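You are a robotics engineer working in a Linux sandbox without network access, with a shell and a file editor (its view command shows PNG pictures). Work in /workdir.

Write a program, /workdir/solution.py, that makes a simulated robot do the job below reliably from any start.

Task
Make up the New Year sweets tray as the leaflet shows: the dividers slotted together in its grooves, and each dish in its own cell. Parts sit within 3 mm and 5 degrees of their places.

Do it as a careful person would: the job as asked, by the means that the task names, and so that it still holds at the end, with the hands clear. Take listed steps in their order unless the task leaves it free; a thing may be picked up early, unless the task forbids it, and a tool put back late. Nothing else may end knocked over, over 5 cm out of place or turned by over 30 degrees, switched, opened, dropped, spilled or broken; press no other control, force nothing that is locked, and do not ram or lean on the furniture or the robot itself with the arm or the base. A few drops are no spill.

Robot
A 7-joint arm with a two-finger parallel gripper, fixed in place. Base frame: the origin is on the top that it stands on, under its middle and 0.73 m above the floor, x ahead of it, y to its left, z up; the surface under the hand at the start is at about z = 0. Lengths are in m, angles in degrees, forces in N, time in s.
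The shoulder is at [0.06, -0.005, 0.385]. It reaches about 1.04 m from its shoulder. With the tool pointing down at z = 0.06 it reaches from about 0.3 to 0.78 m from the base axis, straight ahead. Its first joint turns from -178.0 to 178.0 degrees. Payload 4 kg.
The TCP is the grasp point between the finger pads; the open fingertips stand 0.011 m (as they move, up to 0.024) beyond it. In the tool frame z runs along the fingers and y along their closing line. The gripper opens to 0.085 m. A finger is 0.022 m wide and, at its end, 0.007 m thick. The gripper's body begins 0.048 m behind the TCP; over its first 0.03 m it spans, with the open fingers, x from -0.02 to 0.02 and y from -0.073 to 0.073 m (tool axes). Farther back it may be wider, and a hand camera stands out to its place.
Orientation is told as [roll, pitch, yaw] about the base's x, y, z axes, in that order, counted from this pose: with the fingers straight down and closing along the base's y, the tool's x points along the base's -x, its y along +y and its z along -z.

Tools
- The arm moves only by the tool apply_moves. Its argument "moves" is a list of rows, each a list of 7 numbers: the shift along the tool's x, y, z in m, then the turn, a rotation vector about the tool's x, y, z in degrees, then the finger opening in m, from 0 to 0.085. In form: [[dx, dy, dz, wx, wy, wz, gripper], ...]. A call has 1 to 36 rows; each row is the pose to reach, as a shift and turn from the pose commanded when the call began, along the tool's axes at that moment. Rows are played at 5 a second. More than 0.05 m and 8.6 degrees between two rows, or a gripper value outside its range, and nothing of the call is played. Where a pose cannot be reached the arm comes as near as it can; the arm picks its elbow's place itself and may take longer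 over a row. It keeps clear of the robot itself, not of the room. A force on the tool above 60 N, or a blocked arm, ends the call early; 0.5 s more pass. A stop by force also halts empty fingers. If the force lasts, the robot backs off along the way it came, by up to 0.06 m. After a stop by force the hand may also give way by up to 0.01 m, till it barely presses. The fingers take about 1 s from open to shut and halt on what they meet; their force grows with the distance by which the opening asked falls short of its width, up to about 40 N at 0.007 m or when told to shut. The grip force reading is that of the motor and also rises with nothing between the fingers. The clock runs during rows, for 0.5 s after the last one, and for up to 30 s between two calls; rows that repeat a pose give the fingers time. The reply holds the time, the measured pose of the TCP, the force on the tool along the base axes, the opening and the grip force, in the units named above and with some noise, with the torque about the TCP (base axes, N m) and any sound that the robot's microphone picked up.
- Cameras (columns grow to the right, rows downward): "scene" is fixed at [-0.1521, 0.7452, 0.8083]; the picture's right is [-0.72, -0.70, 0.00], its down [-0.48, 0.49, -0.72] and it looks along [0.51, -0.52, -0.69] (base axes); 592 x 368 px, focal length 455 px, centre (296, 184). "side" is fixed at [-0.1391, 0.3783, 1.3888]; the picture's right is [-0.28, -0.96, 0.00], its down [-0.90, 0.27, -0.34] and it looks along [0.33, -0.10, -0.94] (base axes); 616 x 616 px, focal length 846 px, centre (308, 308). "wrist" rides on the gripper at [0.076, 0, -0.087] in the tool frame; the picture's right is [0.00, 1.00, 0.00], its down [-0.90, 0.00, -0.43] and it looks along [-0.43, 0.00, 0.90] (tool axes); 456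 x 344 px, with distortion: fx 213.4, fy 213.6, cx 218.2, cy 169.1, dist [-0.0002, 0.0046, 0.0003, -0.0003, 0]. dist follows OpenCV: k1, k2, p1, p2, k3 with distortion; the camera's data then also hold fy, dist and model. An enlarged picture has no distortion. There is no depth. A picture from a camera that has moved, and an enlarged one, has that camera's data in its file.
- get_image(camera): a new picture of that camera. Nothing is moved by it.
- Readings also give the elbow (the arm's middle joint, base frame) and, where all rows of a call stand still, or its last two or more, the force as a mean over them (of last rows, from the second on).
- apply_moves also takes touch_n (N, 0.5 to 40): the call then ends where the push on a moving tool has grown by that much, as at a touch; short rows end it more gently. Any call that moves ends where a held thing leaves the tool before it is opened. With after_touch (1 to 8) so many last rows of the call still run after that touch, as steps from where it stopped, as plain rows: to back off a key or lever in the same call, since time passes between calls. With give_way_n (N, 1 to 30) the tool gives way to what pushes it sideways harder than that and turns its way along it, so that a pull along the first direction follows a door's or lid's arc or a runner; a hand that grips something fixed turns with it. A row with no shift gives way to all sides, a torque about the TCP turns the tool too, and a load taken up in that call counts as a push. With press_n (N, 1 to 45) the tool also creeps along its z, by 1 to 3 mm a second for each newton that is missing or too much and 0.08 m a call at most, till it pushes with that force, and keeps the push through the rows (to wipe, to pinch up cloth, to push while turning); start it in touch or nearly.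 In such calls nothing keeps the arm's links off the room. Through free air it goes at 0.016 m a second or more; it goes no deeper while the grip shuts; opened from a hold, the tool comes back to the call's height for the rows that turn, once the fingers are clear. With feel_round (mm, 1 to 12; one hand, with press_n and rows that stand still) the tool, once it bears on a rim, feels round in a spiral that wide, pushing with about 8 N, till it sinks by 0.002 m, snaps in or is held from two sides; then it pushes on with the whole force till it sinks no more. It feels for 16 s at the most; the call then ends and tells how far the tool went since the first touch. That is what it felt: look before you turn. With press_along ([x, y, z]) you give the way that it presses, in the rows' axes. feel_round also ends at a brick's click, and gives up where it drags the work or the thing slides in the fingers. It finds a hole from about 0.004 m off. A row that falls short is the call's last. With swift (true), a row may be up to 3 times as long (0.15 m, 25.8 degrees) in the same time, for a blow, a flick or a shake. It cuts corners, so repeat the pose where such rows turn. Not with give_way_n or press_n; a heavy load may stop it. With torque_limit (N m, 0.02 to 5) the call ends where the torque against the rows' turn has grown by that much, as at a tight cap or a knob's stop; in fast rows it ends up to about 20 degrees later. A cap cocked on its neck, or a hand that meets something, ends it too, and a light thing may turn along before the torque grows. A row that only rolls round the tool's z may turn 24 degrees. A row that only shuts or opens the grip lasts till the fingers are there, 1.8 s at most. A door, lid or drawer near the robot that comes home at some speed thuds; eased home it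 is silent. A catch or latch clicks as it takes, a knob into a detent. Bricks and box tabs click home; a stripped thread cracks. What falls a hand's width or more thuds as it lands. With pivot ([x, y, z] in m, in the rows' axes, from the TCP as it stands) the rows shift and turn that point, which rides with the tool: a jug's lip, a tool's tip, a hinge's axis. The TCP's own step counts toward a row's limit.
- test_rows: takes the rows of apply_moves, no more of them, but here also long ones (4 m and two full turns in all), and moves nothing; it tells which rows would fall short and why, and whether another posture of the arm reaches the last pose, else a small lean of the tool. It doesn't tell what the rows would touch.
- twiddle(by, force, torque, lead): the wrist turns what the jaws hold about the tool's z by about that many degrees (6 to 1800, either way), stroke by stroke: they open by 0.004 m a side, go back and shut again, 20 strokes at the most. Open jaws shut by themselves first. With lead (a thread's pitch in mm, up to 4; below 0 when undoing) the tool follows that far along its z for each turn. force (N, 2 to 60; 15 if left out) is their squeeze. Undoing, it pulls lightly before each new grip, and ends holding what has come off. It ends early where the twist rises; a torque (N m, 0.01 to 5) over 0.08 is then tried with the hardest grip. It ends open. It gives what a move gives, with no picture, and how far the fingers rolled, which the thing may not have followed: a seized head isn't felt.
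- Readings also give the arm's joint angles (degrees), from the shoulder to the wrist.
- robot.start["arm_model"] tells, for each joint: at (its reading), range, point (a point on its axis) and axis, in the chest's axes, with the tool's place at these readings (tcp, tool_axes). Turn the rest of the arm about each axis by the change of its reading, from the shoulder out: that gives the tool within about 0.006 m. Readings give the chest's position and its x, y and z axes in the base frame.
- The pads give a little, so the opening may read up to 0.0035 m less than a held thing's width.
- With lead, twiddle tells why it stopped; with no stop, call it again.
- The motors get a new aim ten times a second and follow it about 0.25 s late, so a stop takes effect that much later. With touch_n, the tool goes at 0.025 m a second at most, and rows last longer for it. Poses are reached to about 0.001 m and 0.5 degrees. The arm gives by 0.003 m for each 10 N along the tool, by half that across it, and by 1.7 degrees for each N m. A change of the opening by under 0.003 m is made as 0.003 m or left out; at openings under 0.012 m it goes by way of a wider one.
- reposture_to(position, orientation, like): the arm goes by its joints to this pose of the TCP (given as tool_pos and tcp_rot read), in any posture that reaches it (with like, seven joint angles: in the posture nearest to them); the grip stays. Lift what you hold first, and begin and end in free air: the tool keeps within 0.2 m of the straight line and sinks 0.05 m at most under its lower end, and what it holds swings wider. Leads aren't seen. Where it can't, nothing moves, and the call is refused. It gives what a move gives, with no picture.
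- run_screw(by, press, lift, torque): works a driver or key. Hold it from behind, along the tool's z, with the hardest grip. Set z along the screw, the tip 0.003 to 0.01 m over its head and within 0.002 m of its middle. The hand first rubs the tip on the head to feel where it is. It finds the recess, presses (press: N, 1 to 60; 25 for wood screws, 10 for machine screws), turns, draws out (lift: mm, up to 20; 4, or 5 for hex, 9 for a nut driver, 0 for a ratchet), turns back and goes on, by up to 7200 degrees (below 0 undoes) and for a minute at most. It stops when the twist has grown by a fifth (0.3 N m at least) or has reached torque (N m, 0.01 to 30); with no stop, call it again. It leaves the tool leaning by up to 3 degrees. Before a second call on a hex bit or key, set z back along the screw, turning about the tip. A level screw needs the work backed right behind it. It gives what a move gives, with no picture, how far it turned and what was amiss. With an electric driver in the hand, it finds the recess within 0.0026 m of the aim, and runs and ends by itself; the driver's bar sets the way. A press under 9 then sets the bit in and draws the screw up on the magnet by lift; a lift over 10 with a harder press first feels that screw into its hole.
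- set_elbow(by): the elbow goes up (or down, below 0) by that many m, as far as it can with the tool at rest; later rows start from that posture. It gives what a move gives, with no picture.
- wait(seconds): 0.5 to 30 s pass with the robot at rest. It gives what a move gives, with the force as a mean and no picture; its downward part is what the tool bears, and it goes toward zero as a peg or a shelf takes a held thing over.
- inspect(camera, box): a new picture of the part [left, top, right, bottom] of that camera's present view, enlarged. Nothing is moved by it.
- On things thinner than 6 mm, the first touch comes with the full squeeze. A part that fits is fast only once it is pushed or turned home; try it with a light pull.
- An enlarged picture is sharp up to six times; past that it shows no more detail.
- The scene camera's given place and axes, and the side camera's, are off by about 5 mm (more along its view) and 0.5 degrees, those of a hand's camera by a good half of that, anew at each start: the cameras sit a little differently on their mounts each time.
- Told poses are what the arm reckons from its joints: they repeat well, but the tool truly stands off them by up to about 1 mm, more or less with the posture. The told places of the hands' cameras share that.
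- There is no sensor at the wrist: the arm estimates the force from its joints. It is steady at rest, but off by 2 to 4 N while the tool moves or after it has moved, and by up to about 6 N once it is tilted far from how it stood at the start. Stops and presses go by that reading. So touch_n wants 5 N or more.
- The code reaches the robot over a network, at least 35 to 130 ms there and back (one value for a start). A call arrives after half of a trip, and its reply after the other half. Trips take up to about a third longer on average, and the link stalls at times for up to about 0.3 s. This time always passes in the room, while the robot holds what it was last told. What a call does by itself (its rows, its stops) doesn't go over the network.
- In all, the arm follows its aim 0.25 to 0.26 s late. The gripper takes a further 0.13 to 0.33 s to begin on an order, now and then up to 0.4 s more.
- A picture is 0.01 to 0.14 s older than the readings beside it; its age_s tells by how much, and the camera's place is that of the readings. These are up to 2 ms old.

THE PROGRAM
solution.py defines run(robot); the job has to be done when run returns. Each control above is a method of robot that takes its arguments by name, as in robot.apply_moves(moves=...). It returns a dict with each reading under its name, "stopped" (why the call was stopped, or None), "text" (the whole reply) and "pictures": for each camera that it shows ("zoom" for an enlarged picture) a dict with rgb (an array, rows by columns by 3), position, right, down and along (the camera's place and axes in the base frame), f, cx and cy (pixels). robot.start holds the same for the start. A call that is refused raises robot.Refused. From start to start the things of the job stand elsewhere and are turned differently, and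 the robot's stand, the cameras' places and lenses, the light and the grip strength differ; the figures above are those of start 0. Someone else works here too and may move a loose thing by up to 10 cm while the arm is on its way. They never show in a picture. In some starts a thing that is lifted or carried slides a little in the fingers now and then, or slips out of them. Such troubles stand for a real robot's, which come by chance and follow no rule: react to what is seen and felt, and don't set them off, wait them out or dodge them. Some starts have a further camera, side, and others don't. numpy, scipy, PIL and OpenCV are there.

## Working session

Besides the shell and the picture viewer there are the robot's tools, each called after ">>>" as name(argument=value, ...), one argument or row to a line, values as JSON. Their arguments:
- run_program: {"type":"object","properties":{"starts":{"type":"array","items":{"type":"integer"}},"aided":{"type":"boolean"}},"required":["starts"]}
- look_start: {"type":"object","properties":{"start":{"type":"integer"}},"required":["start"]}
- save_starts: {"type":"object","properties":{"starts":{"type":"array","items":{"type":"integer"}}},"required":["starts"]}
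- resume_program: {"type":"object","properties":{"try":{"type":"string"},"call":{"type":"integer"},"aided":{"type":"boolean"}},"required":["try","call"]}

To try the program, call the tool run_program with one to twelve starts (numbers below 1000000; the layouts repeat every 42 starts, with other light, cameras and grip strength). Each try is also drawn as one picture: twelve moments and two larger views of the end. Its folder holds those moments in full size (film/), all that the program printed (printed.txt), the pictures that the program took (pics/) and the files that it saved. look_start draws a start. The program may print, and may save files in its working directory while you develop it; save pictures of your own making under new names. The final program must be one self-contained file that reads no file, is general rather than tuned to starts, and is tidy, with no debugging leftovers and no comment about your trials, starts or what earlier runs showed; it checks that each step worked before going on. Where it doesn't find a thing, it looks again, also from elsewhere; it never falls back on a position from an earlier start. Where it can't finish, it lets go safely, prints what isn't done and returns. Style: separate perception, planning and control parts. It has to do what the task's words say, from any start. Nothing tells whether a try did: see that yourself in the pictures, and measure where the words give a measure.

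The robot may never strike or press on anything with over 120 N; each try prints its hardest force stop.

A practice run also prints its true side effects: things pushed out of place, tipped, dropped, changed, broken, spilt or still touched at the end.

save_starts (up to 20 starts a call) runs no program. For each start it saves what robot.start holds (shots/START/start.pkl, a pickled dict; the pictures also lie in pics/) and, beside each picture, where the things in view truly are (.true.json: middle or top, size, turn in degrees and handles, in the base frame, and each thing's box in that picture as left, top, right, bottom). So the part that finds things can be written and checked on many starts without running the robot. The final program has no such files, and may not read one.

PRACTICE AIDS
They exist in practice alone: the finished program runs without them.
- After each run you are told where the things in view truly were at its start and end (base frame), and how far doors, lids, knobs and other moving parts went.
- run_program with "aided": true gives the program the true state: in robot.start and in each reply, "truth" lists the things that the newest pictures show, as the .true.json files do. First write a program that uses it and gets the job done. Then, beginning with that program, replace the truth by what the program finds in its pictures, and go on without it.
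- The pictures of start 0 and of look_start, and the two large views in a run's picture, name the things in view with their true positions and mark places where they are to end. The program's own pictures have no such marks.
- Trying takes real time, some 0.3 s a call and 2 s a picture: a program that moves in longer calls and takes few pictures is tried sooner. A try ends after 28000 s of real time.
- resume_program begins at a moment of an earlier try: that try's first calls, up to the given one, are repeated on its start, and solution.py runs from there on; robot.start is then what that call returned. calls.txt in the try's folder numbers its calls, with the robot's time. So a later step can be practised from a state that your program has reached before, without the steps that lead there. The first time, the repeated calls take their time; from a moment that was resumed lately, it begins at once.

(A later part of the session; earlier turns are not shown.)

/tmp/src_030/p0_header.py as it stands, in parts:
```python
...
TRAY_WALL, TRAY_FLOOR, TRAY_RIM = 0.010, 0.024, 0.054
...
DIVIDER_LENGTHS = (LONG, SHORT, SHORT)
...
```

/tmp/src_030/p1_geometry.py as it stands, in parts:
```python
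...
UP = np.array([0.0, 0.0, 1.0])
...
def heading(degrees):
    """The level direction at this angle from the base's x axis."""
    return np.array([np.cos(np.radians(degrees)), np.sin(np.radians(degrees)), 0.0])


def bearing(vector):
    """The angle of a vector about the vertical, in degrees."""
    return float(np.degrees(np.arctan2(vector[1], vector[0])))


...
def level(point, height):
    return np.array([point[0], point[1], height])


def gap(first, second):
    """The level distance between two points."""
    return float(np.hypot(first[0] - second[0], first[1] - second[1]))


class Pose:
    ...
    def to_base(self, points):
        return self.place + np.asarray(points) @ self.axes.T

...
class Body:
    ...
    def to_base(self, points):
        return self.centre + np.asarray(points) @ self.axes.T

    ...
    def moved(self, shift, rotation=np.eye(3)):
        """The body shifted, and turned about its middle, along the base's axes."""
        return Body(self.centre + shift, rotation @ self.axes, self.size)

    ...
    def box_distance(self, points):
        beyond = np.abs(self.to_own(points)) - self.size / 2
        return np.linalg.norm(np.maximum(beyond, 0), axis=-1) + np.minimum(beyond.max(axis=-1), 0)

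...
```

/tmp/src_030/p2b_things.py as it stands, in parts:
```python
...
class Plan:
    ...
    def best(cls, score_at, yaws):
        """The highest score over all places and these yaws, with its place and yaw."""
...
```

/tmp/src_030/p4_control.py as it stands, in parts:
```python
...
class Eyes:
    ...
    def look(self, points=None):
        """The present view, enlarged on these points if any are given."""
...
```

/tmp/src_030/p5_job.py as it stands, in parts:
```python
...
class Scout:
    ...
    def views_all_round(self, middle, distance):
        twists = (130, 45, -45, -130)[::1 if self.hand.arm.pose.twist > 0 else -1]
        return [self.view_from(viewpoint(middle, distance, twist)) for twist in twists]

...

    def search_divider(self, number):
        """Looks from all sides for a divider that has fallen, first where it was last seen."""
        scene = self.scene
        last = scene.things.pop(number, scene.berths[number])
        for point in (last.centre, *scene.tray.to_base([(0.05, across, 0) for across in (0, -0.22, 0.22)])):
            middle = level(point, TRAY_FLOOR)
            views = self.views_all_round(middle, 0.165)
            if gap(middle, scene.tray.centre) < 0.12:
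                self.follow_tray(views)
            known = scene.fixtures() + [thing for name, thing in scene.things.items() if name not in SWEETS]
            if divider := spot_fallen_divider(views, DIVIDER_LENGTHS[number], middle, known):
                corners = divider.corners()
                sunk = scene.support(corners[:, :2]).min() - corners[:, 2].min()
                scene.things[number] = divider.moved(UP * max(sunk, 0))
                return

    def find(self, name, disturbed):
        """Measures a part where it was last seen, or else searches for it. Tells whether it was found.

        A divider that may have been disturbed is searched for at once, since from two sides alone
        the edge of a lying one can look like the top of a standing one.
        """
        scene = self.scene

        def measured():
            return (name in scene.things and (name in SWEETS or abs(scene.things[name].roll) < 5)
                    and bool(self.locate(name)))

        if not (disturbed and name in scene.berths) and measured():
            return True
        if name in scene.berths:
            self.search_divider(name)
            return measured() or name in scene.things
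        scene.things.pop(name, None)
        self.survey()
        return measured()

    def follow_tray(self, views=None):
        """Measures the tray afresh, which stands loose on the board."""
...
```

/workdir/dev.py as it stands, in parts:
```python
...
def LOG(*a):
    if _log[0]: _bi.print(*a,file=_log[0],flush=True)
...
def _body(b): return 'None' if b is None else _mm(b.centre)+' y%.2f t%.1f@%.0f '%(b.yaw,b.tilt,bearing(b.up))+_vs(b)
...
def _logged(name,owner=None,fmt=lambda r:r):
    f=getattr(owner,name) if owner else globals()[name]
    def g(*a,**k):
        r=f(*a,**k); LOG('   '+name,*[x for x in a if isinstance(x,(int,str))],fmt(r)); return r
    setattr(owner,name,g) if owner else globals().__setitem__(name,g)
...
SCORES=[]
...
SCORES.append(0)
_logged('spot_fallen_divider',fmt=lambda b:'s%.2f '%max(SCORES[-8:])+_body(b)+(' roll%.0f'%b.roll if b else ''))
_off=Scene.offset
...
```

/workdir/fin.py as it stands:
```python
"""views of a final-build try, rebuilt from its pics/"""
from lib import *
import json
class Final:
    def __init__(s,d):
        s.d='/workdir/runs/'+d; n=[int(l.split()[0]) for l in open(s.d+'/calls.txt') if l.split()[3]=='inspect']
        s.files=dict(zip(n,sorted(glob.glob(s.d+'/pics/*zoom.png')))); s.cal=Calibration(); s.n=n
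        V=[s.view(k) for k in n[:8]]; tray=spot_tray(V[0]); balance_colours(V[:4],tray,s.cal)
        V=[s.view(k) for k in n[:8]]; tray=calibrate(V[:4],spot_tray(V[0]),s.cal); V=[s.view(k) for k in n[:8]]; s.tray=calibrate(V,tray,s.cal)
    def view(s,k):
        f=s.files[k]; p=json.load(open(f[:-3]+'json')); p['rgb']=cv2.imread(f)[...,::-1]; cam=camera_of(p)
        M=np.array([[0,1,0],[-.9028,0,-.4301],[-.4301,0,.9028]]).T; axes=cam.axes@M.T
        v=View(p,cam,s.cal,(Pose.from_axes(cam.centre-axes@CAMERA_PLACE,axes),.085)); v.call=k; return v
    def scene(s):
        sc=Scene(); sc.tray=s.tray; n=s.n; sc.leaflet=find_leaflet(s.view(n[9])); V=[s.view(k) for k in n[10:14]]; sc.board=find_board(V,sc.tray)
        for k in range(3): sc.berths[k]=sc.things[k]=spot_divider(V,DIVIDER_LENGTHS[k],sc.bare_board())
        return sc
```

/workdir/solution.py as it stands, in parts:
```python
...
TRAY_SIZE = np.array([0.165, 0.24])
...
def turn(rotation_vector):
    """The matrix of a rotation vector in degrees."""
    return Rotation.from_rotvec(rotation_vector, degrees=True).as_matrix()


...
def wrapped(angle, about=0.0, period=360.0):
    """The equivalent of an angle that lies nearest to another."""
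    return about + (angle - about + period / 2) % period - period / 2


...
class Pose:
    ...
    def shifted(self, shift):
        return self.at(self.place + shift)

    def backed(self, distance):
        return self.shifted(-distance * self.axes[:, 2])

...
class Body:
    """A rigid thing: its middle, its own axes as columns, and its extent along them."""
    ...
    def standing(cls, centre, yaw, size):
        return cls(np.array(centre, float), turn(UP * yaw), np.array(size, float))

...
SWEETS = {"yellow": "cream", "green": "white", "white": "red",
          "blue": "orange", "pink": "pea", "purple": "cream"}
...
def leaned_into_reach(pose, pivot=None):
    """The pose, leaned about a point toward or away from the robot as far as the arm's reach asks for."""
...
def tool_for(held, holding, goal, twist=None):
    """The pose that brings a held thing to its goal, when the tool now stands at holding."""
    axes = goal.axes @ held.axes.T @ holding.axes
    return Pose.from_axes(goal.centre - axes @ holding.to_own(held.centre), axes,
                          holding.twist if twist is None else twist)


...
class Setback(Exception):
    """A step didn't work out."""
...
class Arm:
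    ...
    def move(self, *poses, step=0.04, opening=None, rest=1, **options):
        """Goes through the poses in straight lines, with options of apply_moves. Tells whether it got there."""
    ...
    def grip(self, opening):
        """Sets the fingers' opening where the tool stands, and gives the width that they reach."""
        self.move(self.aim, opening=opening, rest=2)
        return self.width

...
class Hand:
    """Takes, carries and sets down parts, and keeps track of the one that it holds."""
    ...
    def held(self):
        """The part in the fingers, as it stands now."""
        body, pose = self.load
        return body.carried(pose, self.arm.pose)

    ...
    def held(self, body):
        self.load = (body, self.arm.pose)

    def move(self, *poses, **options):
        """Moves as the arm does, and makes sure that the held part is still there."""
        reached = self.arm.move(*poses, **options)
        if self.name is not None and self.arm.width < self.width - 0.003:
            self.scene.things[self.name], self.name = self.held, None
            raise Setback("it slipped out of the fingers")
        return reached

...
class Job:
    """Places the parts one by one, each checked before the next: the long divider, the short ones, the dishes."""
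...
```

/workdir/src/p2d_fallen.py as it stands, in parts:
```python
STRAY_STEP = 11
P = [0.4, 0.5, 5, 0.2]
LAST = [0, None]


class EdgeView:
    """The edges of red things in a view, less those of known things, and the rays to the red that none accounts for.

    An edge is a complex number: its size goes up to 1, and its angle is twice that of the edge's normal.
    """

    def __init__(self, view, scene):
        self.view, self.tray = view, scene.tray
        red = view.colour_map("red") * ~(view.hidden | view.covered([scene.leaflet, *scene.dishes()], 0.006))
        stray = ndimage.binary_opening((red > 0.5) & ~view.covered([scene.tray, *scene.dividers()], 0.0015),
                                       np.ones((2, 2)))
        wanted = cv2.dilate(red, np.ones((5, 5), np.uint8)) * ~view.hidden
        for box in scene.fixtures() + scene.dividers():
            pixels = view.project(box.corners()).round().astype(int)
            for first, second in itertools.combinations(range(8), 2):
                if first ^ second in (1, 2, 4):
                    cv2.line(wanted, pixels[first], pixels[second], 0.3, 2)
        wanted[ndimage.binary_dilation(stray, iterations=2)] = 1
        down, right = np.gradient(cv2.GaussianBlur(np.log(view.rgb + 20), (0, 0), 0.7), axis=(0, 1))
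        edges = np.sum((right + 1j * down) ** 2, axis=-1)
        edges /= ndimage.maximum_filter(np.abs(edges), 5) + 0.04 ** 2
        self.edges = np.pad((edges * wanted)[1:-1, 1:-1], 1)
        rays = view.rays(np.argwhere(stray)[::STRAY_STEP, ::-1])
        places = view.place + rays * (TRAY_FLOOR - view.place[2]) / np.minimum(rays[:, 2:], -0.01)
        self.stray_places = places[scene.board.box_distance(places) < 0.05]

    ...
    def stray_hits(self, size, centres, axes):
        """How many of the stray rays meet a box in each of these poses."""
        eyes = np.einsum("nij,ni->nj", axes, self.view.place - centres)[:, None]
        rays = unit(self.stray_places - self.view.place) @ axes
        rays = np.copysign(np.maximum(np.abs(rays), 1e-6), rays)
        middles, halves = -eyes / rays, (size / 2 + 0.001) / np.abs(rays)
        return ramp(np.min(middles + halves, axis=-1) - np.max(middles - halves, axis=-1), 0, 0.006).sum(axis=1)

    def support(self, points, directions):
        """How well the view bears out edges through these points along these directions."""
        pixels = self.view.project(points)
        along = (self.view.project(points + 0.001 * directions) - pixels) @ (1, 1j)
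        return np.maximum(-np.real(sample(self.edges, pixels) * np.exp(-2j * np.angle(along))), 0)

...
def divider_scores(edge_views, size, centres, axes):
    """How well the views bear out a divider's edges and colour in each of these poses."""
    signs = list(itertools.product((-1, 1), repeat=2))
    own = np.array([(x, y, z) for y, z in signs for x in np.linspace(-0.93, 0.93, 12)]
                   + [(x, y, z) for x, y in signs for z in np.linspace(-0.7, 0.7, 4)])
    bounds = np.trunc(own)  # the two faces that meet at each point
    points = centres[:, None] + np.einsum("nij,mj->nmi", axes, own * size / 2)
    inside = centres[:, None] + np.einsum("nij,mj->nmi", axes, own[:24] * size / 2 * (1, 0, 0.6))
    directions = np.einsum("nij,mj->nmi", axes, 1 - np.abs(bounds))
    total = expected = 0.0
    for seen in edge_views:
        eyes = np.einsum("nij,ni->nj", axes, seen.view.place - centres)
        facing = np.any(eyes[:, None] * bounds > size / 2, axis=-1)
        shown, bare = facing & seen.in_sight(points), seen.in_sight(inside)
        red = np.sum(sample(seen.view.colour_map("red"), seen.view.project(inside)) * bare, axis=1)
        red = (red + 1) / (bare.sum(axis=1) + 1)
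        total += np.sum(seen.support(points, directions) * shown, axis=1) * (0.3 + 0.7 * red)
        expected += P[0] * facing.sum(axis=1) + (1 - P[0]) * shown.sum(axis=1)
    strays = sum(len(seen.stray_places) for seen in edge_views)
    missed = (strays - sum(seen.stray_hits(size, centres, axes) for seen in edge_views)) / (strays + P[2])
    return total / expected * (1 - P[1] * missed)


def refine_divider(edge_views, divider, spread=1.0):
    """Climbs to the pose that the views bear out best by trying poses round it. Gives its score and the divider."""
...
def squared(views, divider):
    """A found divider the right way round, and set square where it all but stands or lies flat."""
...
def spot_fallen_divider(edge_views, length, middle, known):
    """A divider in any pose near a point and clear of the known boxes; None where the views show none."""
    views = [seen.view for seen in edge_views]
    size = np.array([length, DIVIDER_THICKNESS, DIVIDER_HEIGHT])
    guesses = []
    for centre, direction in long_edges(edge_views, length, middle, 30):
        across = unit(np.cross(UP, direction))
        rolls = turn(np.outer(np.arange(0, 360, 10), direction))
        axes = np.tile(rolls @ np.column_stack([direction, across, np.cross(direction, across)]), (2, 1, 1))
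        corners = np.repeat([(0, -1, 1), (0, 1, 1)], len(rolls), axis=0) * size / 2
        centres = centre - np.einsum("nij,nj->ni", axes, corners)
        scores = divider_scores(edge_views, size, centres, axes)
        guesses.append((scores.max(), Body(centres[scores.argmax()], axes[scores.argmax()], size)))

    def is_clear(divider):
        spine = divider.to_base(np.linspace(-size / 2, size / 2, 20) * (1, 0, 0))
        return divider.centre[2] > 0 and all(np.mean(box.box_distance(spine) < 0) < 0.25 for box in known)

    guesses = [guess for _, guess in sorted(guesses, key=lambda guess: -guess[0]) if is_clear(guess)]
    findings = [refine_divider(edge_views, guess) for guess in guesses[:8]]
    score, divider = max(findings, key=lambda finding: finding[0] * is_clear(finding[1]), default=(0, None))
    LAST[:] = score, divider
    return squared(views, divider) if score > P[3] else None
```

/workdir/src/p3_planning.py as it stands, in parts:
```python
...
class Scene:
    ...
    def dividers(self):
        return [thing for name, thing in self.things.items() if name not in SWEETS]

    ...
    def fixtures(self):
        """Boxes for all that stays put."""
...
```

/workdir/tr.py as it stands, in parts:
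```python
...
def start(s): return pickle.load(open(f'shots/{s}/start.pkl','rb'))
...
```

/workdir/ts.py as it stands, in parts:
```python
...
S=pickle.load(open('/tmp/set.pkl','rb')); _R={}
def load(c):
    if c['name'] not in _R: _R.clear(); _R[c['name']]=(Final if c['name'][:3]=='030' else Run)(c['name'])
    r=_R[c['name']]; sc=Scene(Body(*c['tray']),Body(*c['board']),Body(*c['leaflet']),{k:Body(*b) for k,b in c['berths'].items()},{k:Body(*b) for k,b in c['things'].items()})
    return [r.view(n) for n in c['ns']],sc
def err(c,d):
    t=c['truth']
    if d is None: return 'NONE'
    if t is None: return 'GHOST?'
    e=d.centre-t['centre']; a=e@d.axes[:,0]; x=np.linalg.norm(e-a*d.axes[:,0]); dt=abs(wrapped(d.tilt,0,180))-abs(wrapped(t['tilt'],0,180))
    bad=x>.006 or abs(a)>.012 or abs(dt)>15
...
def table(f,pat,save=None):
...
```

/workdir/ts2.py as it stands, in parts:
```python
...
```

```bash
cd /workdir && cat ts.py; export OMP_NUM_THREADS=1 OPENBLAS_NUM_THREADS=1; time python3 ts2.py "" 2>&1 | tail -70
```

```text
"""finder on the recorded searches: ts.py PATTERN"""
from fin import *
import re
from multiprocessing import Pool
S=pickle.load(open('/tmp/set.pkl','rb')); _R={}
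def load(c):
    if c['name'] not in _R: _R.clear(); _R[c['name']]=(Final if c['name'][:3]=='030' else Run)(c['name'])
    r=_R[c['name']]; sc=Scene(Body(*c['tray']),Body(*c['board']),Body(*c['leaflet']),{k:Body(*b) for k,b in c['berths'].items()},{k:Body(*b) for k,b in c['things'].items()})
    return [r.view(n) for n in c['ns']],sc
def err(c,d):
    t=c['truth']
    if d is None: return 'NONE'
    if t is None: return 'GHOST?'
    e=d.centre-t['centre']; a=e@d.axes[:,0]; x=np.linalg.norm(e-a*d.axes[:,0]); dt=abs(wrapped(d.tilt,0,180))-abs(wrapped(t['tilt'],0,180))
    bad=x>.006 or abs(a)>.012 or abs(dt)>15
    return '%s a%.0f x%.1f t%.0f/%.0f'%('GHOST' if x>.025 else 'BAD' if bad else 'ok',a*1e3,x*1e3,d.tilt,t['tilt'])
def old(i):
    c=S[i]; V,sc=load(c); known=sc.fixtures()+[b for k,b in sc.things.items() if k not in SWEETS]
    d=spot_fallen_divider(V,DIVIDER_LENGTHS[c['number']],c['mid'],known)
    s=0 if d is None else refine_divider([EdgeView(v,known) for v in V],d,.3)[0]
    return i,'%.2f '%s+err(c,d)
def table(f,pat,save=None):
    I=[i for i,c in enumerate(S) if re.search(pat,c['name'])]; cv2.setNumThreads(1)
    with Pool(2) as p: res=p.map(f,I,chunksize=4)
    if save: pickle.dump(dict(res),open(save,'wb'))
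    return res
if __name__=='__main__':
    res=table(old,sys.argv[1],'/tmp/old.pkl'); prev=None
    for i,r in res:
        c=S[i]
        if c['name']!=prev: print('\n'+c['name'][:3]+c['name'][9:],end=' '); prev=c['name']
        print(f'[{i}]',r if 'ok' not in r else r[:7],end=' ')

0250 .45 .36 .71 .56 
0251 .49 .51 .60 .51 .53 .55 .57 
02510 .55 .49 .54 .56 .51 .58 
0252 .48 .54 .60 .51 
0253 .38 [22] 0.38 BAD a1 x7.0 t90/124 n1058 [23] 0.39 BAD a-0 x6.5 t90/123 n1053 .40 .39 [26] 0.38 BAD a0 x7.4 t90/123 n1049 [27] 0.39 BAD a-0 x6.9 t90/123 n1051 
0254 .41 .60 .71 .57 .57 .54 
0257 .59 .64 .63 .34 .55 .56 
0259 .54 .59 .49 .30 
0261 .61 .49 .60 .48 .46 .54 .53 .53 .56 
02610 [53] 0.17 NONE n141 [54] 0.25 BAD a-0 x6.4 t1/22 n53 [55] 0.08 NONE n17 [56] 0.14 NONE n23 [57] 0.20 NONE n170 [58] 0.26 BAD a-1 x5.5 t0/22 n64 [59] 0.22 BAD a0 x5.9 t2/22 n129 [60] 0.23 GHOST a8 x27.1 t141/22 n0 [61] 0.23 BAD a-1 x6.2 t1/22 n54 [62] 0.09 NONE n18 [63] 0.11 NONE n25 [64] 0.20 NONE n169 [65] 0.25 BAD a-1 x6.1 t2/22 n72 [66] 0.09 NONE n19 
02611 .59 .54 .62 .30 .38 .56 .56 
02612 .46 .53 
0263 .53 .43 .51 .62 .51 .50 .52 
0265 .58 .51 .58 .62 .53 
0266 .58 .53 .63 .55 .42 
0268 .48 .46 .54 .45 .57 .52 
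0310 .52 .61 [101] 0.20 NONE n428 
0311 .66 .68 .52 
03110 .28 .35 .34 
03112 .38 .33 [110] 0.42 BAD a-1 x8.2 t148/0 n177 
0312 [111] 0.33 BAD a-1 x5.7 t22/0 n188 .34 [113] 0.43 BAD a-1 x13.8 t36/0 n138 
03123 [114] 0.14 NONE n59 [115] 0.36 BAD a2 x9.8 t0/17 n93 [116] 0.17 NONE n10 
0313 .52 .58 [119] 0.14 NONE n447 
03133 .35 .35 [122] 0.46 BAD a-7 x9.5 t32/1 n168 
03143 .58 .64 [125] 0.29 BAD a2 x14.8 t90/90 n547 
0316 .58 .61 [128] 0.28 BAD a-0 x17.2 t122/90 n439 
0317 .38 .34 .39 
0319 .33 .27 [134] 0.19 NONE n18 
030120 .25 .29 [137] 0.21 BAD a-28 x4.6 t56/0 n5 [138] 0.19 NONE n35 [139] 0.21 GHOST a-152 x45.9 t60/0 n7 [140] 0.19 NONE n26 [141] 0.30 GHOST a140 x47.3 t121/0 n0 [142] 0.22 GHOST a117 x126.7 t119/0 n27 .28 
ok 108 bad 17 ghost 4 of 144 cpu 2.9
real	3m40.067s
user	7m3.730s
sys	0m2.768s
```

```bash
cd /workdir && cat > ts3.py <<'EOF'
from ts import *
def both(pair):
    i,j=pair; c=S[j]; V,sc=load(S[i]); W,sc=load(c); t0=time.process_time(); ev=[EdgeView(v,sc) for v in V+W]
    d=spot_fallen_divider(ev,DIVIDER_LENGTHS[c['number']],c['mid'],sc.fixtures()+sc.dividers())
    return '%s %d+%d %.2f '%(c['name'][9:],i,j,LAST[0])+err(c,d)+' n%d cpu%.0f'%(sum(len(e.stray_places) for e in ev),time.process_time()-t0)
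if __name__=='__main__':
    cv2.setNumThreads(1)
    I=[i for i,c in enumerate(S) if c['name'][:3]=='031'][::3]
    pairs=[p for i in I for p in ((i,i+1),(i+2,i+1))]+[(135,136),(137,136),(139,136),(141,136)]
    with Pool(2) as p: print('\n'.join(p.map(both,pairs,chunksize=2)))
EOF
export OMP_NUM_THREADS=1 OPENBLAS_NUM_THREADS=1; time python3 ts3.py; sed -n 1,125p src/p1_geometry.py
```

```text
0 99+100 0.56 ok a-1 x0.8 t90/90 n1668 cpu7
0 101+100 0.50 ok a1 x0.5 t90/90 n1321 cpu7
1 102+103 0.66 ok a1 x1.5 t90/90 n1905 cpu8
1 104+103 0.59 ok a1 x0.3 t90/90 n1534 cpu8
10 105+106 0.28 ok a1 x0.9 t0/0 n416 cpu6
10 107+106 0.33 ok a-0 x1.0 t0/0 n467 cpu6
12 108+109 0.32 ok a2 x0.6 t1/0 n357 cpu5
12 110+109 0.29 ok a1 x0.5 t0/0 n355 cpu5
2 111+112 0.32 ok a1 x0.7 t0/0 n361 cpu6
2 113+112 0.28 ok a1 x0.7 t0/0 n311 cpu5
23 114+115 0.23 BAD a-0 x4.6 t0/17 n156 cpu5
23 116+115 0.24 BAD a2 x9.2 t0/17 n106 cpu5
3 117+118 0.55 ok a2 x0.8 t90/90 n1854 cpu7
3 119+118 0.50 ok a1 x0.9 t90/90 n1388 cpu7
33 120+121 0.29 ok a-1 x1.6 t0/1 n424 cpu6
33 122+121 0.29 ok a-0 x1.7 t0/1 n378 cpu5
43 123+124 0.60 ok a-0 x0.9 t90/90 n1733 cpu7
43 125+124 0.59 ok a-0 x0.6 t90/90 n1428 cpu7
6 126+127 0.58 ok a-0 x1.5 t90/90 n1707 cpu8
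6 128+127 0.52 ok a0 x1.5 t90/90 n1356 cpu7
7 129+130 0.35 ok a1 x0.9 t0/0 n526 cpu6
7 131+130 0.37 ok a-1 x0.9 t0/0 n555 cpu6
9 132+133 0.26 ok a-1 x3.8 t14/0 n127 cpu5
9 134+133 0.19 NONE n79 cpu5
120 135+136 0.21 ok a-1 x0.5 t0/0 n112 cpu5
120 137+136 0.12 NONE n52 cpu5
120 139+136 0.12 NONE n54 cpu3
120 141+136 0.11 NONE n47 cpu3
# ----------------------------------------------------------------------------
# Geometry
# ----------------------------------------------------------------------------

UP = np.array([0.0, 0.0, 1.0])
TOOL_DOWN = np.diag([-1.0, 1.0, -1.0])


def unit(vector):
    vector = np.asarray(vector, float)
    return vector / np.maximum(np.linalg.norm(vector, axis=-1, keepdims=True), 1e-12)


def turn(rotation_vector):
    """The matrix of a rotation vector in degrees."""
    return Rotation.from_rotvec(rotation_vector, degrees=True).as_matrix()


def angle_between(start, end):
    return float(np.degrees(np.arctan2(np.linalg.norm(np.cross(start, end)), np.dot(start, end))))


def turn_between(start, end):
    """The shortest rotation vector, in degrees, that takes one direction to another."""
    axis = np.cross(start, end)
    if np.linalg.norm(axis) < 1e-9:
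        axis = np.cross(start, np.eye(3)[np.abs(start).argmin()])
    return unit(axis) * angle_between(start, end)


def heading(degrees):
    """The level direction at this angle from the base's x axis."""
    return np.array([np.cos(np.radians(degrees)), np.sin(np.radians(degrees)), 0.0])


def bearing(vector):
    """The angle of a vector about the vertical, in degrees."""
    return float(np.degrees(np.arctan2(vector[1], vector[0])))


def wrapped(angle, about=0.0, period=360.0):
    """The equivalent of an angle that lies nearest to another."""
    return about + (angle - about + period / 2) % period - period / 2


def level(point, height):
    return np.array([point[0], point[1], height])


def gap(first, second):
    """The level distance between two points."""
    return float(np.hypot(first[0] - second[0], first[1] - second[1]))


class Pose:
    """A pose of the tool: the TCP's place, a yaw that counts whole turns, and a lean."""

    def __init__(self, place, yaw, lean=(0.0, 0.0, 0.0)):
        self.place = np.array(place, float)
        self.yaw = float(yaw)
        self.lean = np.array(lean, float)
        self.axes = turn(self.lean) @ turn(UP * self.yaw) @ TOOL_DOWN

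    @classmethod
    def from_axes(cls, place, axes, twist=0.0):
        """The pose with these axes that winds the wrist nearest to the given twist."""
        lean = turn_between(-UP, axes[:, 2])
        pose = cls(place, bearing((turn(-lean) @ axes @ TOOL_DOWN)[:, 0]), lean)
        return cls(place, pose.yaw - pose.twist + wrapped(pose.twist, twist), lean)

    @property
    def tilt(self):
        return float(np.linalg.norm(self.lean))

    @property
    def reach(self):
        """The way from the shoulder to the wrist."""
        return self.place - TOOL_LENGTH * self.axes[:, 2] - SHOULDER

    @property
    def twist(self):
        """About how far the wrist's joints are wound from their middle."""
        return self.yaw - bearing(self.reach) - MID_TWIST

    def at(self, place):
        return Pose(place, self.yaw, self.lean)

    def shifted(self, shift):
        return self.at(self.place + shift)

    def backed(self, distance):
        return self.shifted(-distance * self.axes[:, 2])

    def at_height(self, height):
        return self.at(level(self.place, height))

    def toward(self, other, share):
        return Pose(self.place + share * (other.place - self.place),
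                    self.yaw + share * (other.yaw - self.yaw),
                    self.lean + share * (other.lean - self.lean))

    def swing_to(self, other):
        """A bound on the angle that the tool turns through on the way to another pose."""
        return abs(other.yaw - self.yaw) + float(np.linalg.norm(other.lean - self.lean))

    def to_base(self, points):
        return self.place + np.asarray(points) @ self.axes.T

    def to_own(self, points):
        return (np.asarray(points) - self.place) @ self.axes


def fingertip(opening):
    """How far the fingertips stand beyond the TCP; they swing forward on a link as they shut."""
    return 0.011 + np.sqrt(0.0572 ** 2 - (opening / 2 - 0.0053) ** 2) - 0.0434


@dataclass
class Body:
    """A rigid thing: its middle, its own axes as columns, and its extent along them."""
    centre: np.ndarray
    axes: np.ndarray
    size: np.ndarray

    @classmethod
real	1m29.083s
user	2m50.367s
sys	0m1.707s
```

```bash
cd /workdir && cat ed.py && python3 - <<'EOF'
import re
def sub(path, old, new):
    s=open(path).read(); assert s.count(old)==1,(path,old,s.count(old)); open(path,'w').write(s.replace(old,new))
f='src/p2d_fallen.py'
sub(f,'''STRAY_STEP = 11
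P = [0.4, 0.5, 5, 0.2]
LAST = [0, None]
''','''FAINT_FIND, SURE_FIND = 0.2, 0.32  # the scores from which a fallen divider may be there, and surely is
''')
sub(f,'[::STRAY_STEP, ::-1]','[::11, ::-1]')
sub(f,'"""The edges of red things in a view, less those of known things, and the rays to the red that none accounts for.',
      '"""The edges of red things in a view, less those of known things, and the stray red that none accounts for.')
sub(f,'"""How many of the stray rays meet a box in each of these poses."""','"""How many of the sight lines to stray red meet a box in each of these poses."""')
sub(f,'''"""How well the views bear out a divider's edges and colour in each of these poses."""''',
      '''"""How well the views bear out a divider's edges and colour in each pose, and how much stray red it explains."""''')
sub(f,"expected += P[0] * facing.sum(axis=1) + (1 - P[0]) * shown.sum(axis=1)","expected += 0.4 * facing.sum(axis=1) + 0.6 * shown.sum(axis=1)")
sub(f,'''    missed = (strays - sum(seen.stray_hits(size, centres, axes) for seen in edge_views)) / (strays + P[2])
    return total / expected * (1 - P[1] * missed)
''','''    hits = sum(seen.stray_hits(size, centres, axes) for seen in edge_views)
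    return total / expected * (1 + (0.3 * hits - 0.5 * (strays - hits)) / (strays + 5))
''')
sub(f,'''    """A divider in any pose near a point and clear of the known boxes; None where the views show none."""
    views = [seen.view for seen in edge_views]
''','''    """The score of a divider in any pose near a point and clear of the known boxes, and that divider or None."""
''')
sub(f,'''    findings = [refine_divider(edge_views, guess) for guess in guesses[:8]]
    score, divider = max(findings, key=lambda finding: finding[0] * is_clear(finding[1]), default=(0, None))
    LAST[:] = score, divider
    return squared(views, divider) if score > P[3] else None
''','''    finds = [refine_divider(edge_views, guess) for guess in guesses[:8]]
    score, divider = max(finds, key=lambda find: find[0] * is_clear(find[1]), default=(0, None))
    return (score, squared([seen.view for seen in edge_views], divider)) if score > FAINT_FIND else (0, None)
''')
f='src/p5_job.py'
s=open(f).read(); a=s.index('    def search_divider(self, number):'); b=s.index('    def find(self, name, disturbed):')
s=s[:a]+'''    def examine(self, point, number):
        """Looks at a point from all sides for a fallen divider.

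        Gives the score, the divider or None, and the point to aim at for a better look. Beside the tray that point
        lies a little farther out, so that the wall hides less.
        """
        scene, middle = self.scene, level(point, TRAY_FLOOR)
        views = self.views_all_round(middle, 0.165)
        if gap(middle, scene.tray.centre) < 0.12:
            self.follow_tray(views)
        edge_views, known = [EdgeView(view, scene) for view in views], scene.fixtures() + scene.dividers()
        score, divider = spot_fallen_divider(edge_views, DIVIDER_LENGTHS[number], middle, known)
        strays = np.concatenate([seen.stray_places for seen in edge_views])
        if score < SURE_FIND and len(strays) < 10:
            return score, divider, middle
        lead = level(np.median(strays, axis=0) if score < SURE_FIND else divider.centre, TRAY_FLOOR)
        beside = 0 < scene.tray.box_distance(lead) < 0.03
        return score, divider, lead + 0.02 * beside * heading(bearing(lead - scene.tray.centre))

    def search_divider(self, number):
        """Looks for a fallen divider till it is sure of a find, first where it was last seen; else takes the best."""
        scene, finds = self.scene, []
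        last = scene.things.pop(number, scene.berths[number])
        for point in (last.centre, *scene.tray.to_base([(0.05, across, 0) for across in (0, -0.22, 0.22)])):
            score, divider, lead = self.examine(point, number)
            if gap(lead, point) > 0.025:
                finds.append((0.7 * score, divider))  # seen from aside, it counts for less
                score, divider, _ = self.examine(lead, number)
            finds.append((score, divider))
            score, divider = max(finds, key=lambda find: find[0])
            if score > SURE_FIND:
                break
        if divider:
            corners = divider.corners()
            sunk = scene.support(corners[:, :2]).min() - corners[:, 2].min()
            scene.things[number] = divider.moved(UP * max(sunk, 0))

'''+s[b:]
open(f,'w').write(s)
f='dev.py'
sub(f,'''_logged('spot_fallen_divider',fmt=lambda b:'s%.2f '%max(SCORES[-8:])+_body(b)+(' roll%.0f'%b.roll if b else ''))''',
      '''_logged('spot_fallen_divider',fmt=lambda r:'s%.2f '%max(SCORES[-8:])+_body(r[1])+(' roll%.0f'%r[1].roll if r[1] else ''))''')
open('ts2.py','w').write('''from ts import *
def new(i):
    c=S[i]; V,sc=load(c); t0=time.process_time(); ev=[EdgeView(v,sc) for v in V]
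    s,d=spot_fallen_divider(ev,DIVIDER_LENGTHS[c['number']],c['mid'],sc.fixtures()+sc.dividers())
    st=np.concatenate([e.stray_places for e in ev]); lead=''
    if s<SURE_FIND and len(st)>=10 and c['truth']: lead=' L%.0f'%(1e3*gap(np.median(st,axis=0),c['truth']['centre']))
    return i,'%.2f '%s+err(c,d)+' n%d'%len(st)+lead,time.process_time()-t0
if __name__=='__main__':
    res=table(new,sys.argv[1],None); prev=None
    for i,r,t in res:
        c=S[i]
        if c['name']!=prev: print('\\n'+c['name'][:3]+c['name'][9:],end=' '); prev=c['name']
        print(f'[{i}] '+r if 'ok' not in r else r[1:4],end=' ')
    print('\\nok',sum('ok' in r for _,r,_ in res),'bad',sum('BAD' in r for _,r,_ in res),'ghost',sum('GHOST' in r for _,r,_ in res),'of',len(res),'cpu %.1f'%np.mean([t for *_,t in res]))
''')
EOF
head -8 lib.py fin.py; export OMP_NUM_THREADS=1 OPENBLAS_NUM_THREADS=1; time python3 ts2.py "" 2>&1 | tail -50
```

```text
def sub(f,a,b):
    f='/workdir/'+f; s=open(f).read(); assert s.count(a)==1,(f,a,s.count(a)); open(f,'w').write(s.replace(a,b))
==> lib.py <==
import glob,pickle,time,sys
exec(''.join(open(f).read() for f in sorted(glob.glob('/workdir/src/p*.py'))))
from mont import mont
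import tr
np.set_printoptions(precision=2,suppress=True,linewidth=200)
def hand_of(place,rot,w): return (Pose.from_axes(np.array(place),Rotation.from_euler('xyz',rot,degrees=True).as_matrix()@TOOL_DOWN),w)
def draw(view,items,scale=1):
    im=np.ascontiguousarray(view.rgb[...,::-1].astype(np.uint8)); im[view.hidden]=im[view.hidden]//2+np.uint8([60,0,0])

==> fin.py <==
"""views of a final-build try, rebuilt from its pics/"""
from lib import *
import json
class Final:
    def __init__(s,d):
        s.d='/workdir/runs/'+d; n=[int(l.split()[0]) for l in open(s.d+'/calls.txt') if l.split()[3]=='inspect']
        s.files=dict(zip(n,sorted(glob.glob(s.d+'/pics/*zoom.png')))); s.cal=Calibration(); s.n=n
        V=[s.view(k) for k in n[:8]]; tray=spot_tray(V[0]); balance_colours(V[:4],tray,s.cal)

0250 .56 .47 .92 .73 
0251 .63 .66 .77 .66 .69 .72 .74 
02510 .72 .63 .70 .73 .66 .75 
0252 .56 .70 .78 .66 
0253 .49 [22] 0.49 BAD a1 x7.0 t90/124 n1058 [23] 0.50 BAD a-0 x6.5 t90/123 n1053 .52 .51 [26] 0.49 BAD a0 x7.4 t90/123 n1049 [27] 0.51 BAD a-0 x6.9 t90/123 n1051 
0254 .53 .77 .92 .74 .74 .70 
0257 .77 .82 .82 .44 .72 .72 
0259 .54 .76 .49 .39 
0261 .79 .64 .78 .58 .46 .69 .69 .69 .72 
02610 [53] 0.00 NONE n141 L14 [54] 0.31 BAD a-0 x6.5 t0/22 n53 L34 [55] 0.00 NONE n17 L99 [56] 0.00 NONE n23 L91 [57] 0.25 BAD a1 x5.6 t0/22 n170 L13 [58] 0.33 BAD a-1 x5.4 t0/22 n64 [59] 0.27 BAD a1 x6.0 t2/22 n129 L19 [60] 0.23 GHOST a8 x27.1 t141/22 n0 [61] 0.29 BAD a0 x5.9 t0/22 n54 L33 [62] 0.00 NONE n18 L98 [63] 0.00 NONE n25 L87 [64] 0.25 BAD a0 x5.3 t1/22 n169 L20 [65] 0.32 BAD a-1 x6.1 t2/22 n72 [66] 0.00 NONE n19 L100 
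02611 .76 .70 .80 .39 .47 .72 .72 
02612 .59 .69 
0263 .69 .56 .66 .81 .67 .65 .67 
0265 .75 .66 .76 .80 .69 
0266 .58 .53 .81 .55 .49 
0268 .63 .59 .70 .56 .75 .68 
0310 .67 .79 [101] 0.24 BAD a-20 x19.3 t65/90 n428 L45 
0311 .85 .88 .67 
03110 .36 .46 .43 
03112 .50 .42 [110] 0.54 BAD a-1 x8.2 t148/0 n177 
0312 [111] 0.42 BAD a-1 x5.7 t22/0 n188 .44 [113] 0.55 BAD a-1 x13.8 t36/0 n138 
03123 [114] 0.00 NONE n59 L9 [115] 0.46 BAD a2 x9.8 t0/17 n93 [116] 0.00 NONE n10 L66 
0313 .68 .76 [119] 0.00 NONE n447 L3 
03133 .45 .46 [122] 0.59 BAD a-7 x9.5 t32/1 n168 
03143 .75 .83 [125] 0.38 BAD a2 x14.8 t90/90 n547 
0316 .76 .79 [128] 0.36 BAD a0 x16.6 t122/90 n439 
0317 .49 .44 .51 
0319 .42 .34 [134] 0.00 NONE n18 L67 
030120 .32 .37 [137] 0.21 BAD a-28 x4.6 t56/0 n5 [138] 0.00 NONE n35 L61 [139] 0.21 GHOST a-152 x45.9 t60/0 n7 [140] 0.00 NONE n26 L62 [141] 0.30 GHOST a140 x47.3 t121/0 n0 [142] 0.22 GHOST a117 x126.7 t119/0 n27 L62 .36 
ok 108 bad 20 ghost 4 of 144 cpu 2.9
real	3m39.346s
user	7m3.633s
sys	0m1.715s
```

```bash
cd /workdir && sed -n 95,209p src/p4_control.py; cat ev3.py
```

```text
    def unwind(self):
        """Goes back to the start by the joints, where the wrist has bent back or wound itself up."""
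        joints, start = self.reading["joint angles"], self.robot.start
        if joints[5] < -20 or max(abs(joints[2]), abs(joints[4])) > 95:
            self.move(self.aim.at_height(start["tool_pos"][2]))
            self.reading = call(self.robot, "reposture_to", position=list(start["tool_pos"]),
                                orientation=list(start["tcp_rot"]), like=list(start["joint angles"]))
            self.aim = self.pose

    def can_follow(self, *poses):
        rows = self._rows(self._steps(poses, 0.5, 60.0))
        return "every row is in reach" in call(self.robot, "test_rows", moves=rows)["text"]


class Eyes:
    """Takes pictures with the wrist camera, whose place is reckoned from the tool's so that the two always agree."""

    def __init__(self, robot, arm):
        self.robot, self.arm = robot, arm
        self.calibration = Calibration()
        self.first_picture, self.first_pose = robot.start["pictures"]["wrist"], arm.pose

    def look(self, points=None):
        """The present view, enlarged on these points if any are given."""
        pose = self.arm.pose
        camera = camera_of(self.first_picture).carried(self.first_pose, pose)
        lens = View(self.first_picture, camera, self.calibration)
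        scale, middle = 1.0, lens.size / 2
        if points is not None:
            pixels = np.clip(lens.project(points), 0, lens.size)
            scale = np.clip(np.max(np.ptp(pixels, axis=0) / lens.size), 0.2, 1.0)
            middle = (pixels.min(axis=0) + pixels.max(axis=0)) / 2
        corner = np.clip(middle - scale * lens.size / 2, 0, (1 - scale) * lens.size)
        box = [int(value) for value in (*corner, *(corner + scale * lens.size))]
        picture = call(self.robot, "inspect", camera="wrist", box=box)["pictures"]["zoom"]
        return View(picture, camera, self.calibration, (pose, self.arm.width))

    def look_at(self, body, margin):
        return self.look(body.corners(margin))


class Hand:
    """Takes, carries and sets down parts, and keeps track of the one that it holds."""

    def __init__(self, arm, scene):
        self.arm, self.scene = arm, scene
        self.name = None  # of the held part
        self.load = self.grasp = self.width = None

    @property
    def held(self):
        """The part in the fingers, as it stands now."""
        body, pose = self.load
        return body.carried(pose, self.arm.pose)

    @held.setter
    def held(self, body):
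        self.load = (body, self.arm.pose)

    def move(self, *poses, **options):
        """Moves as the arm does, and makes sure that the held part is still there."""
        reached = self.arm.move(*poses, **options)
        if self.name is not None and self.arm.width < self.width - 0.003:
            self.scene.things[self.name], self.name = self.held, None
            raise Setback("it slipped out of the fingers")
        return reached

    def travel(self, pose, opening=None):
        """Goes to a pose over everything, allowing for a held part that hangs askew."""
        cargo = ()
        if self.name is None:
            self.arm.raise_elbow()
        else:
            cargo = self.arm.pose.to_own(self.held.corners(0.1 * self.held.size[0]))
        require(self.move(*route(self.scene, self.arm.aim, pose, cargo), opening=opening), "the way was blocked")

    def take(self, name, grasp, thickness):
        """Goes the last stretch to a grasp, and lifts the part."""
        self.scene.missed.append(grasp)
        require(self.move(grasp, step=0.005, touch_n=10), "the fingers met something on their way to it")
        self.lift(name, thickness)

    def feel_down(self, pose):
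        """Goes the last stretch to a pose with the fingertips just over the ground, feeling for that ground."""
        self.scene.missed.append(pose)
        self.move(pose.backed(0.008), step=0.005, touch_n=10)
        if not self.move(pose.backed(-0.003), step=0.002, touch_n=6):
            require(pose.to_own(self.arm.pose.place)[2] > -0.003, "the fingers met something on their way to it")
            self.move(self.arm.aim.backed(0.002))

    def lift(self, name, thickness):
        """Shuts the fingers on a part and lifts it."""
        opening, self.width = self.arm.opening, self.arm.grip(thickness - 0.01)
        if abs(self.width - thickness) > 0.0035:
            self.arm.grip(opening)
            raise Setback("the fingers didn't get hold of it")
        self.name, self.held, self.grasp = name, self.scene.things.pop(name), self.arm.pose
        self.scene.placed.discard(name)
        self.scene.missed.clear()
        self.move(leaned_into_reach(self.arm.aim.shifted(UP * 0.05)), step=0.015)
        require(self.arm.pose.place[2] > self.grasp.place[2] + 0.03, "it didn't come up")

    def let_go(self, opening):
        """Opens the fingers and draws them back."""
        self.scene.things[self.name], self.name = self.held, None
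        self.arm.grip(opening)
        self.arm.move(self.arm.aim.backed(APPROACH), step=0.01)

    def put_back(self):
        """Sets the held part down where it was taken from."""
        self.travel(self.grasp.shifted(UP * 0.05))
        self.move(self.grasp, step=0.004, touch_n=7)
        self.let_go(self.width + 0.008)


"""compact rescue sequence per run"""
import sys,glob,re
S={'search_divider':'?','stand_in_rack':'RACK','lay_across_tray':'LEDGE','push':'PUSH','put_back':'back','pick':'pick'}
for d in sorted(glob.glob(f'runs/{sys.argv[1]}*'),key=lambda d:int(d.split('start')[1])):
    out=[]
    for l in open(d+'/log.txt'):
        m=re.match(r'>> (\w+) ?(.*)',l)
        if m and m[1]=='place': out.append('| '+m[2]+':')
        elif m and m[1] in S and m[1]!='search_divider': out.append(S[m[1]])
        m=re.match(r'   spot_fallen_divider s([\d.]+) (None|\[.*?\]).*?(true y\S+ t(\d+))? ?(roll(\S+))?$',l)
        if m: out.append('(%s r%s/%s)'%(m[1][1:],m[6],m[4]) if m[2]!='None' else '(none)')
        if l.startswith('DROP'): out.append('DROP')
        if l.startswith('!!') and 'slipped' not in l and 'stop after' not in l: out.append('!'+l[15:32].strip())
        if 'held thing left' in l: out.append('SLIP')
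        if 'Error' in l: out.append(l)
    print(d[5:],' '.join(out)[:int(sys.argv[2]) if len(sys.argv)>2 else 500])
```

```bash
cd /workdir && cat > x_wall2.py <<'EOF'


# ---- experiment: let one divider go beside the tray's outer wall, then let the job recover ----
_w={}
_ji=Job.__init__
def _ji2(self,robot):
    _ji(self,robot); _w.clear()
    rng=_w['rng']=np.random.default_rng(int(abs(robot.start['pictures']['scene']['position'][0])*1e6)+SEED)
    _w['n']=int(rng.choice([0,1,1,2,2]))
Job.__init__=_ji2
_travel=Hand.travel
def _travel2(hand,pose,opening=None):
    who=_sys._getframe(1).f_code.co_name
    if hand.name is not None and hand.name==_w['n'] and who=='sight_slot':
        number=_w['n']; _w['n']=None; rng=_w['rng']; arm,scene=hand.arm,hand.scene
        side=np.array((*((0,-1) if number else (1,0) if rng.random()<.75 else (-1,0)),0.)); half=abs(side[:2]@TRAY_SIZE)/2
        lean=rng.choice([0,0,0,12,12,22]); out=scene.tray.axes@side; along=np.cross(UP,out)
        yaw=wrapped(bearing(along),hand.held.yaw,180); off=half+.0045+.015*np.sin(np.radians(lean))*1.2+rng.uniform(0,.003)
        g=Body.standing(level(scene.tray.centre+off*out+along*(rng.uniform(-.01,.05) if number else rng.uniform(-.02,.02)),.062),yaw,hand.held.size)
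        g=g.moved(0,turn(-along*lean*.6))
        p=leaned_into_reach(tool_for(hand.held,arm.pose,g)); _travel(hand,p.shifted(UP*.04)); hand.move(p,step=.005,touch_n=7)
        LOG('DROP',number,lean); keep=arm.opening
        arm.grip(.02); arm.move(arm.aim.backed(.05),step=.01)
        arm.move(leaned_into_reach(arm.aim.shifted(np.append(rng.normal(0,.03,2),0)-.04*out)))
        hand.move(arm.aim,opening=keep,rest=4)
    return _travel(hand,pose,opening)
Hand.travel=_travel2
_place=Job.place
def _place2(self,name):
    if name in SWEETS: raise Setback('stop after dividers')
    return _place(self,name)
Job.place=_place2
EOF
cat src/p*.py dev.py x_wall2.py > solution.py; echo "SEED=5" >> solution.py; python3 -m py_compile solution.py && echo ok; cp -r src /tmp/src_032
```

```text
ok
```

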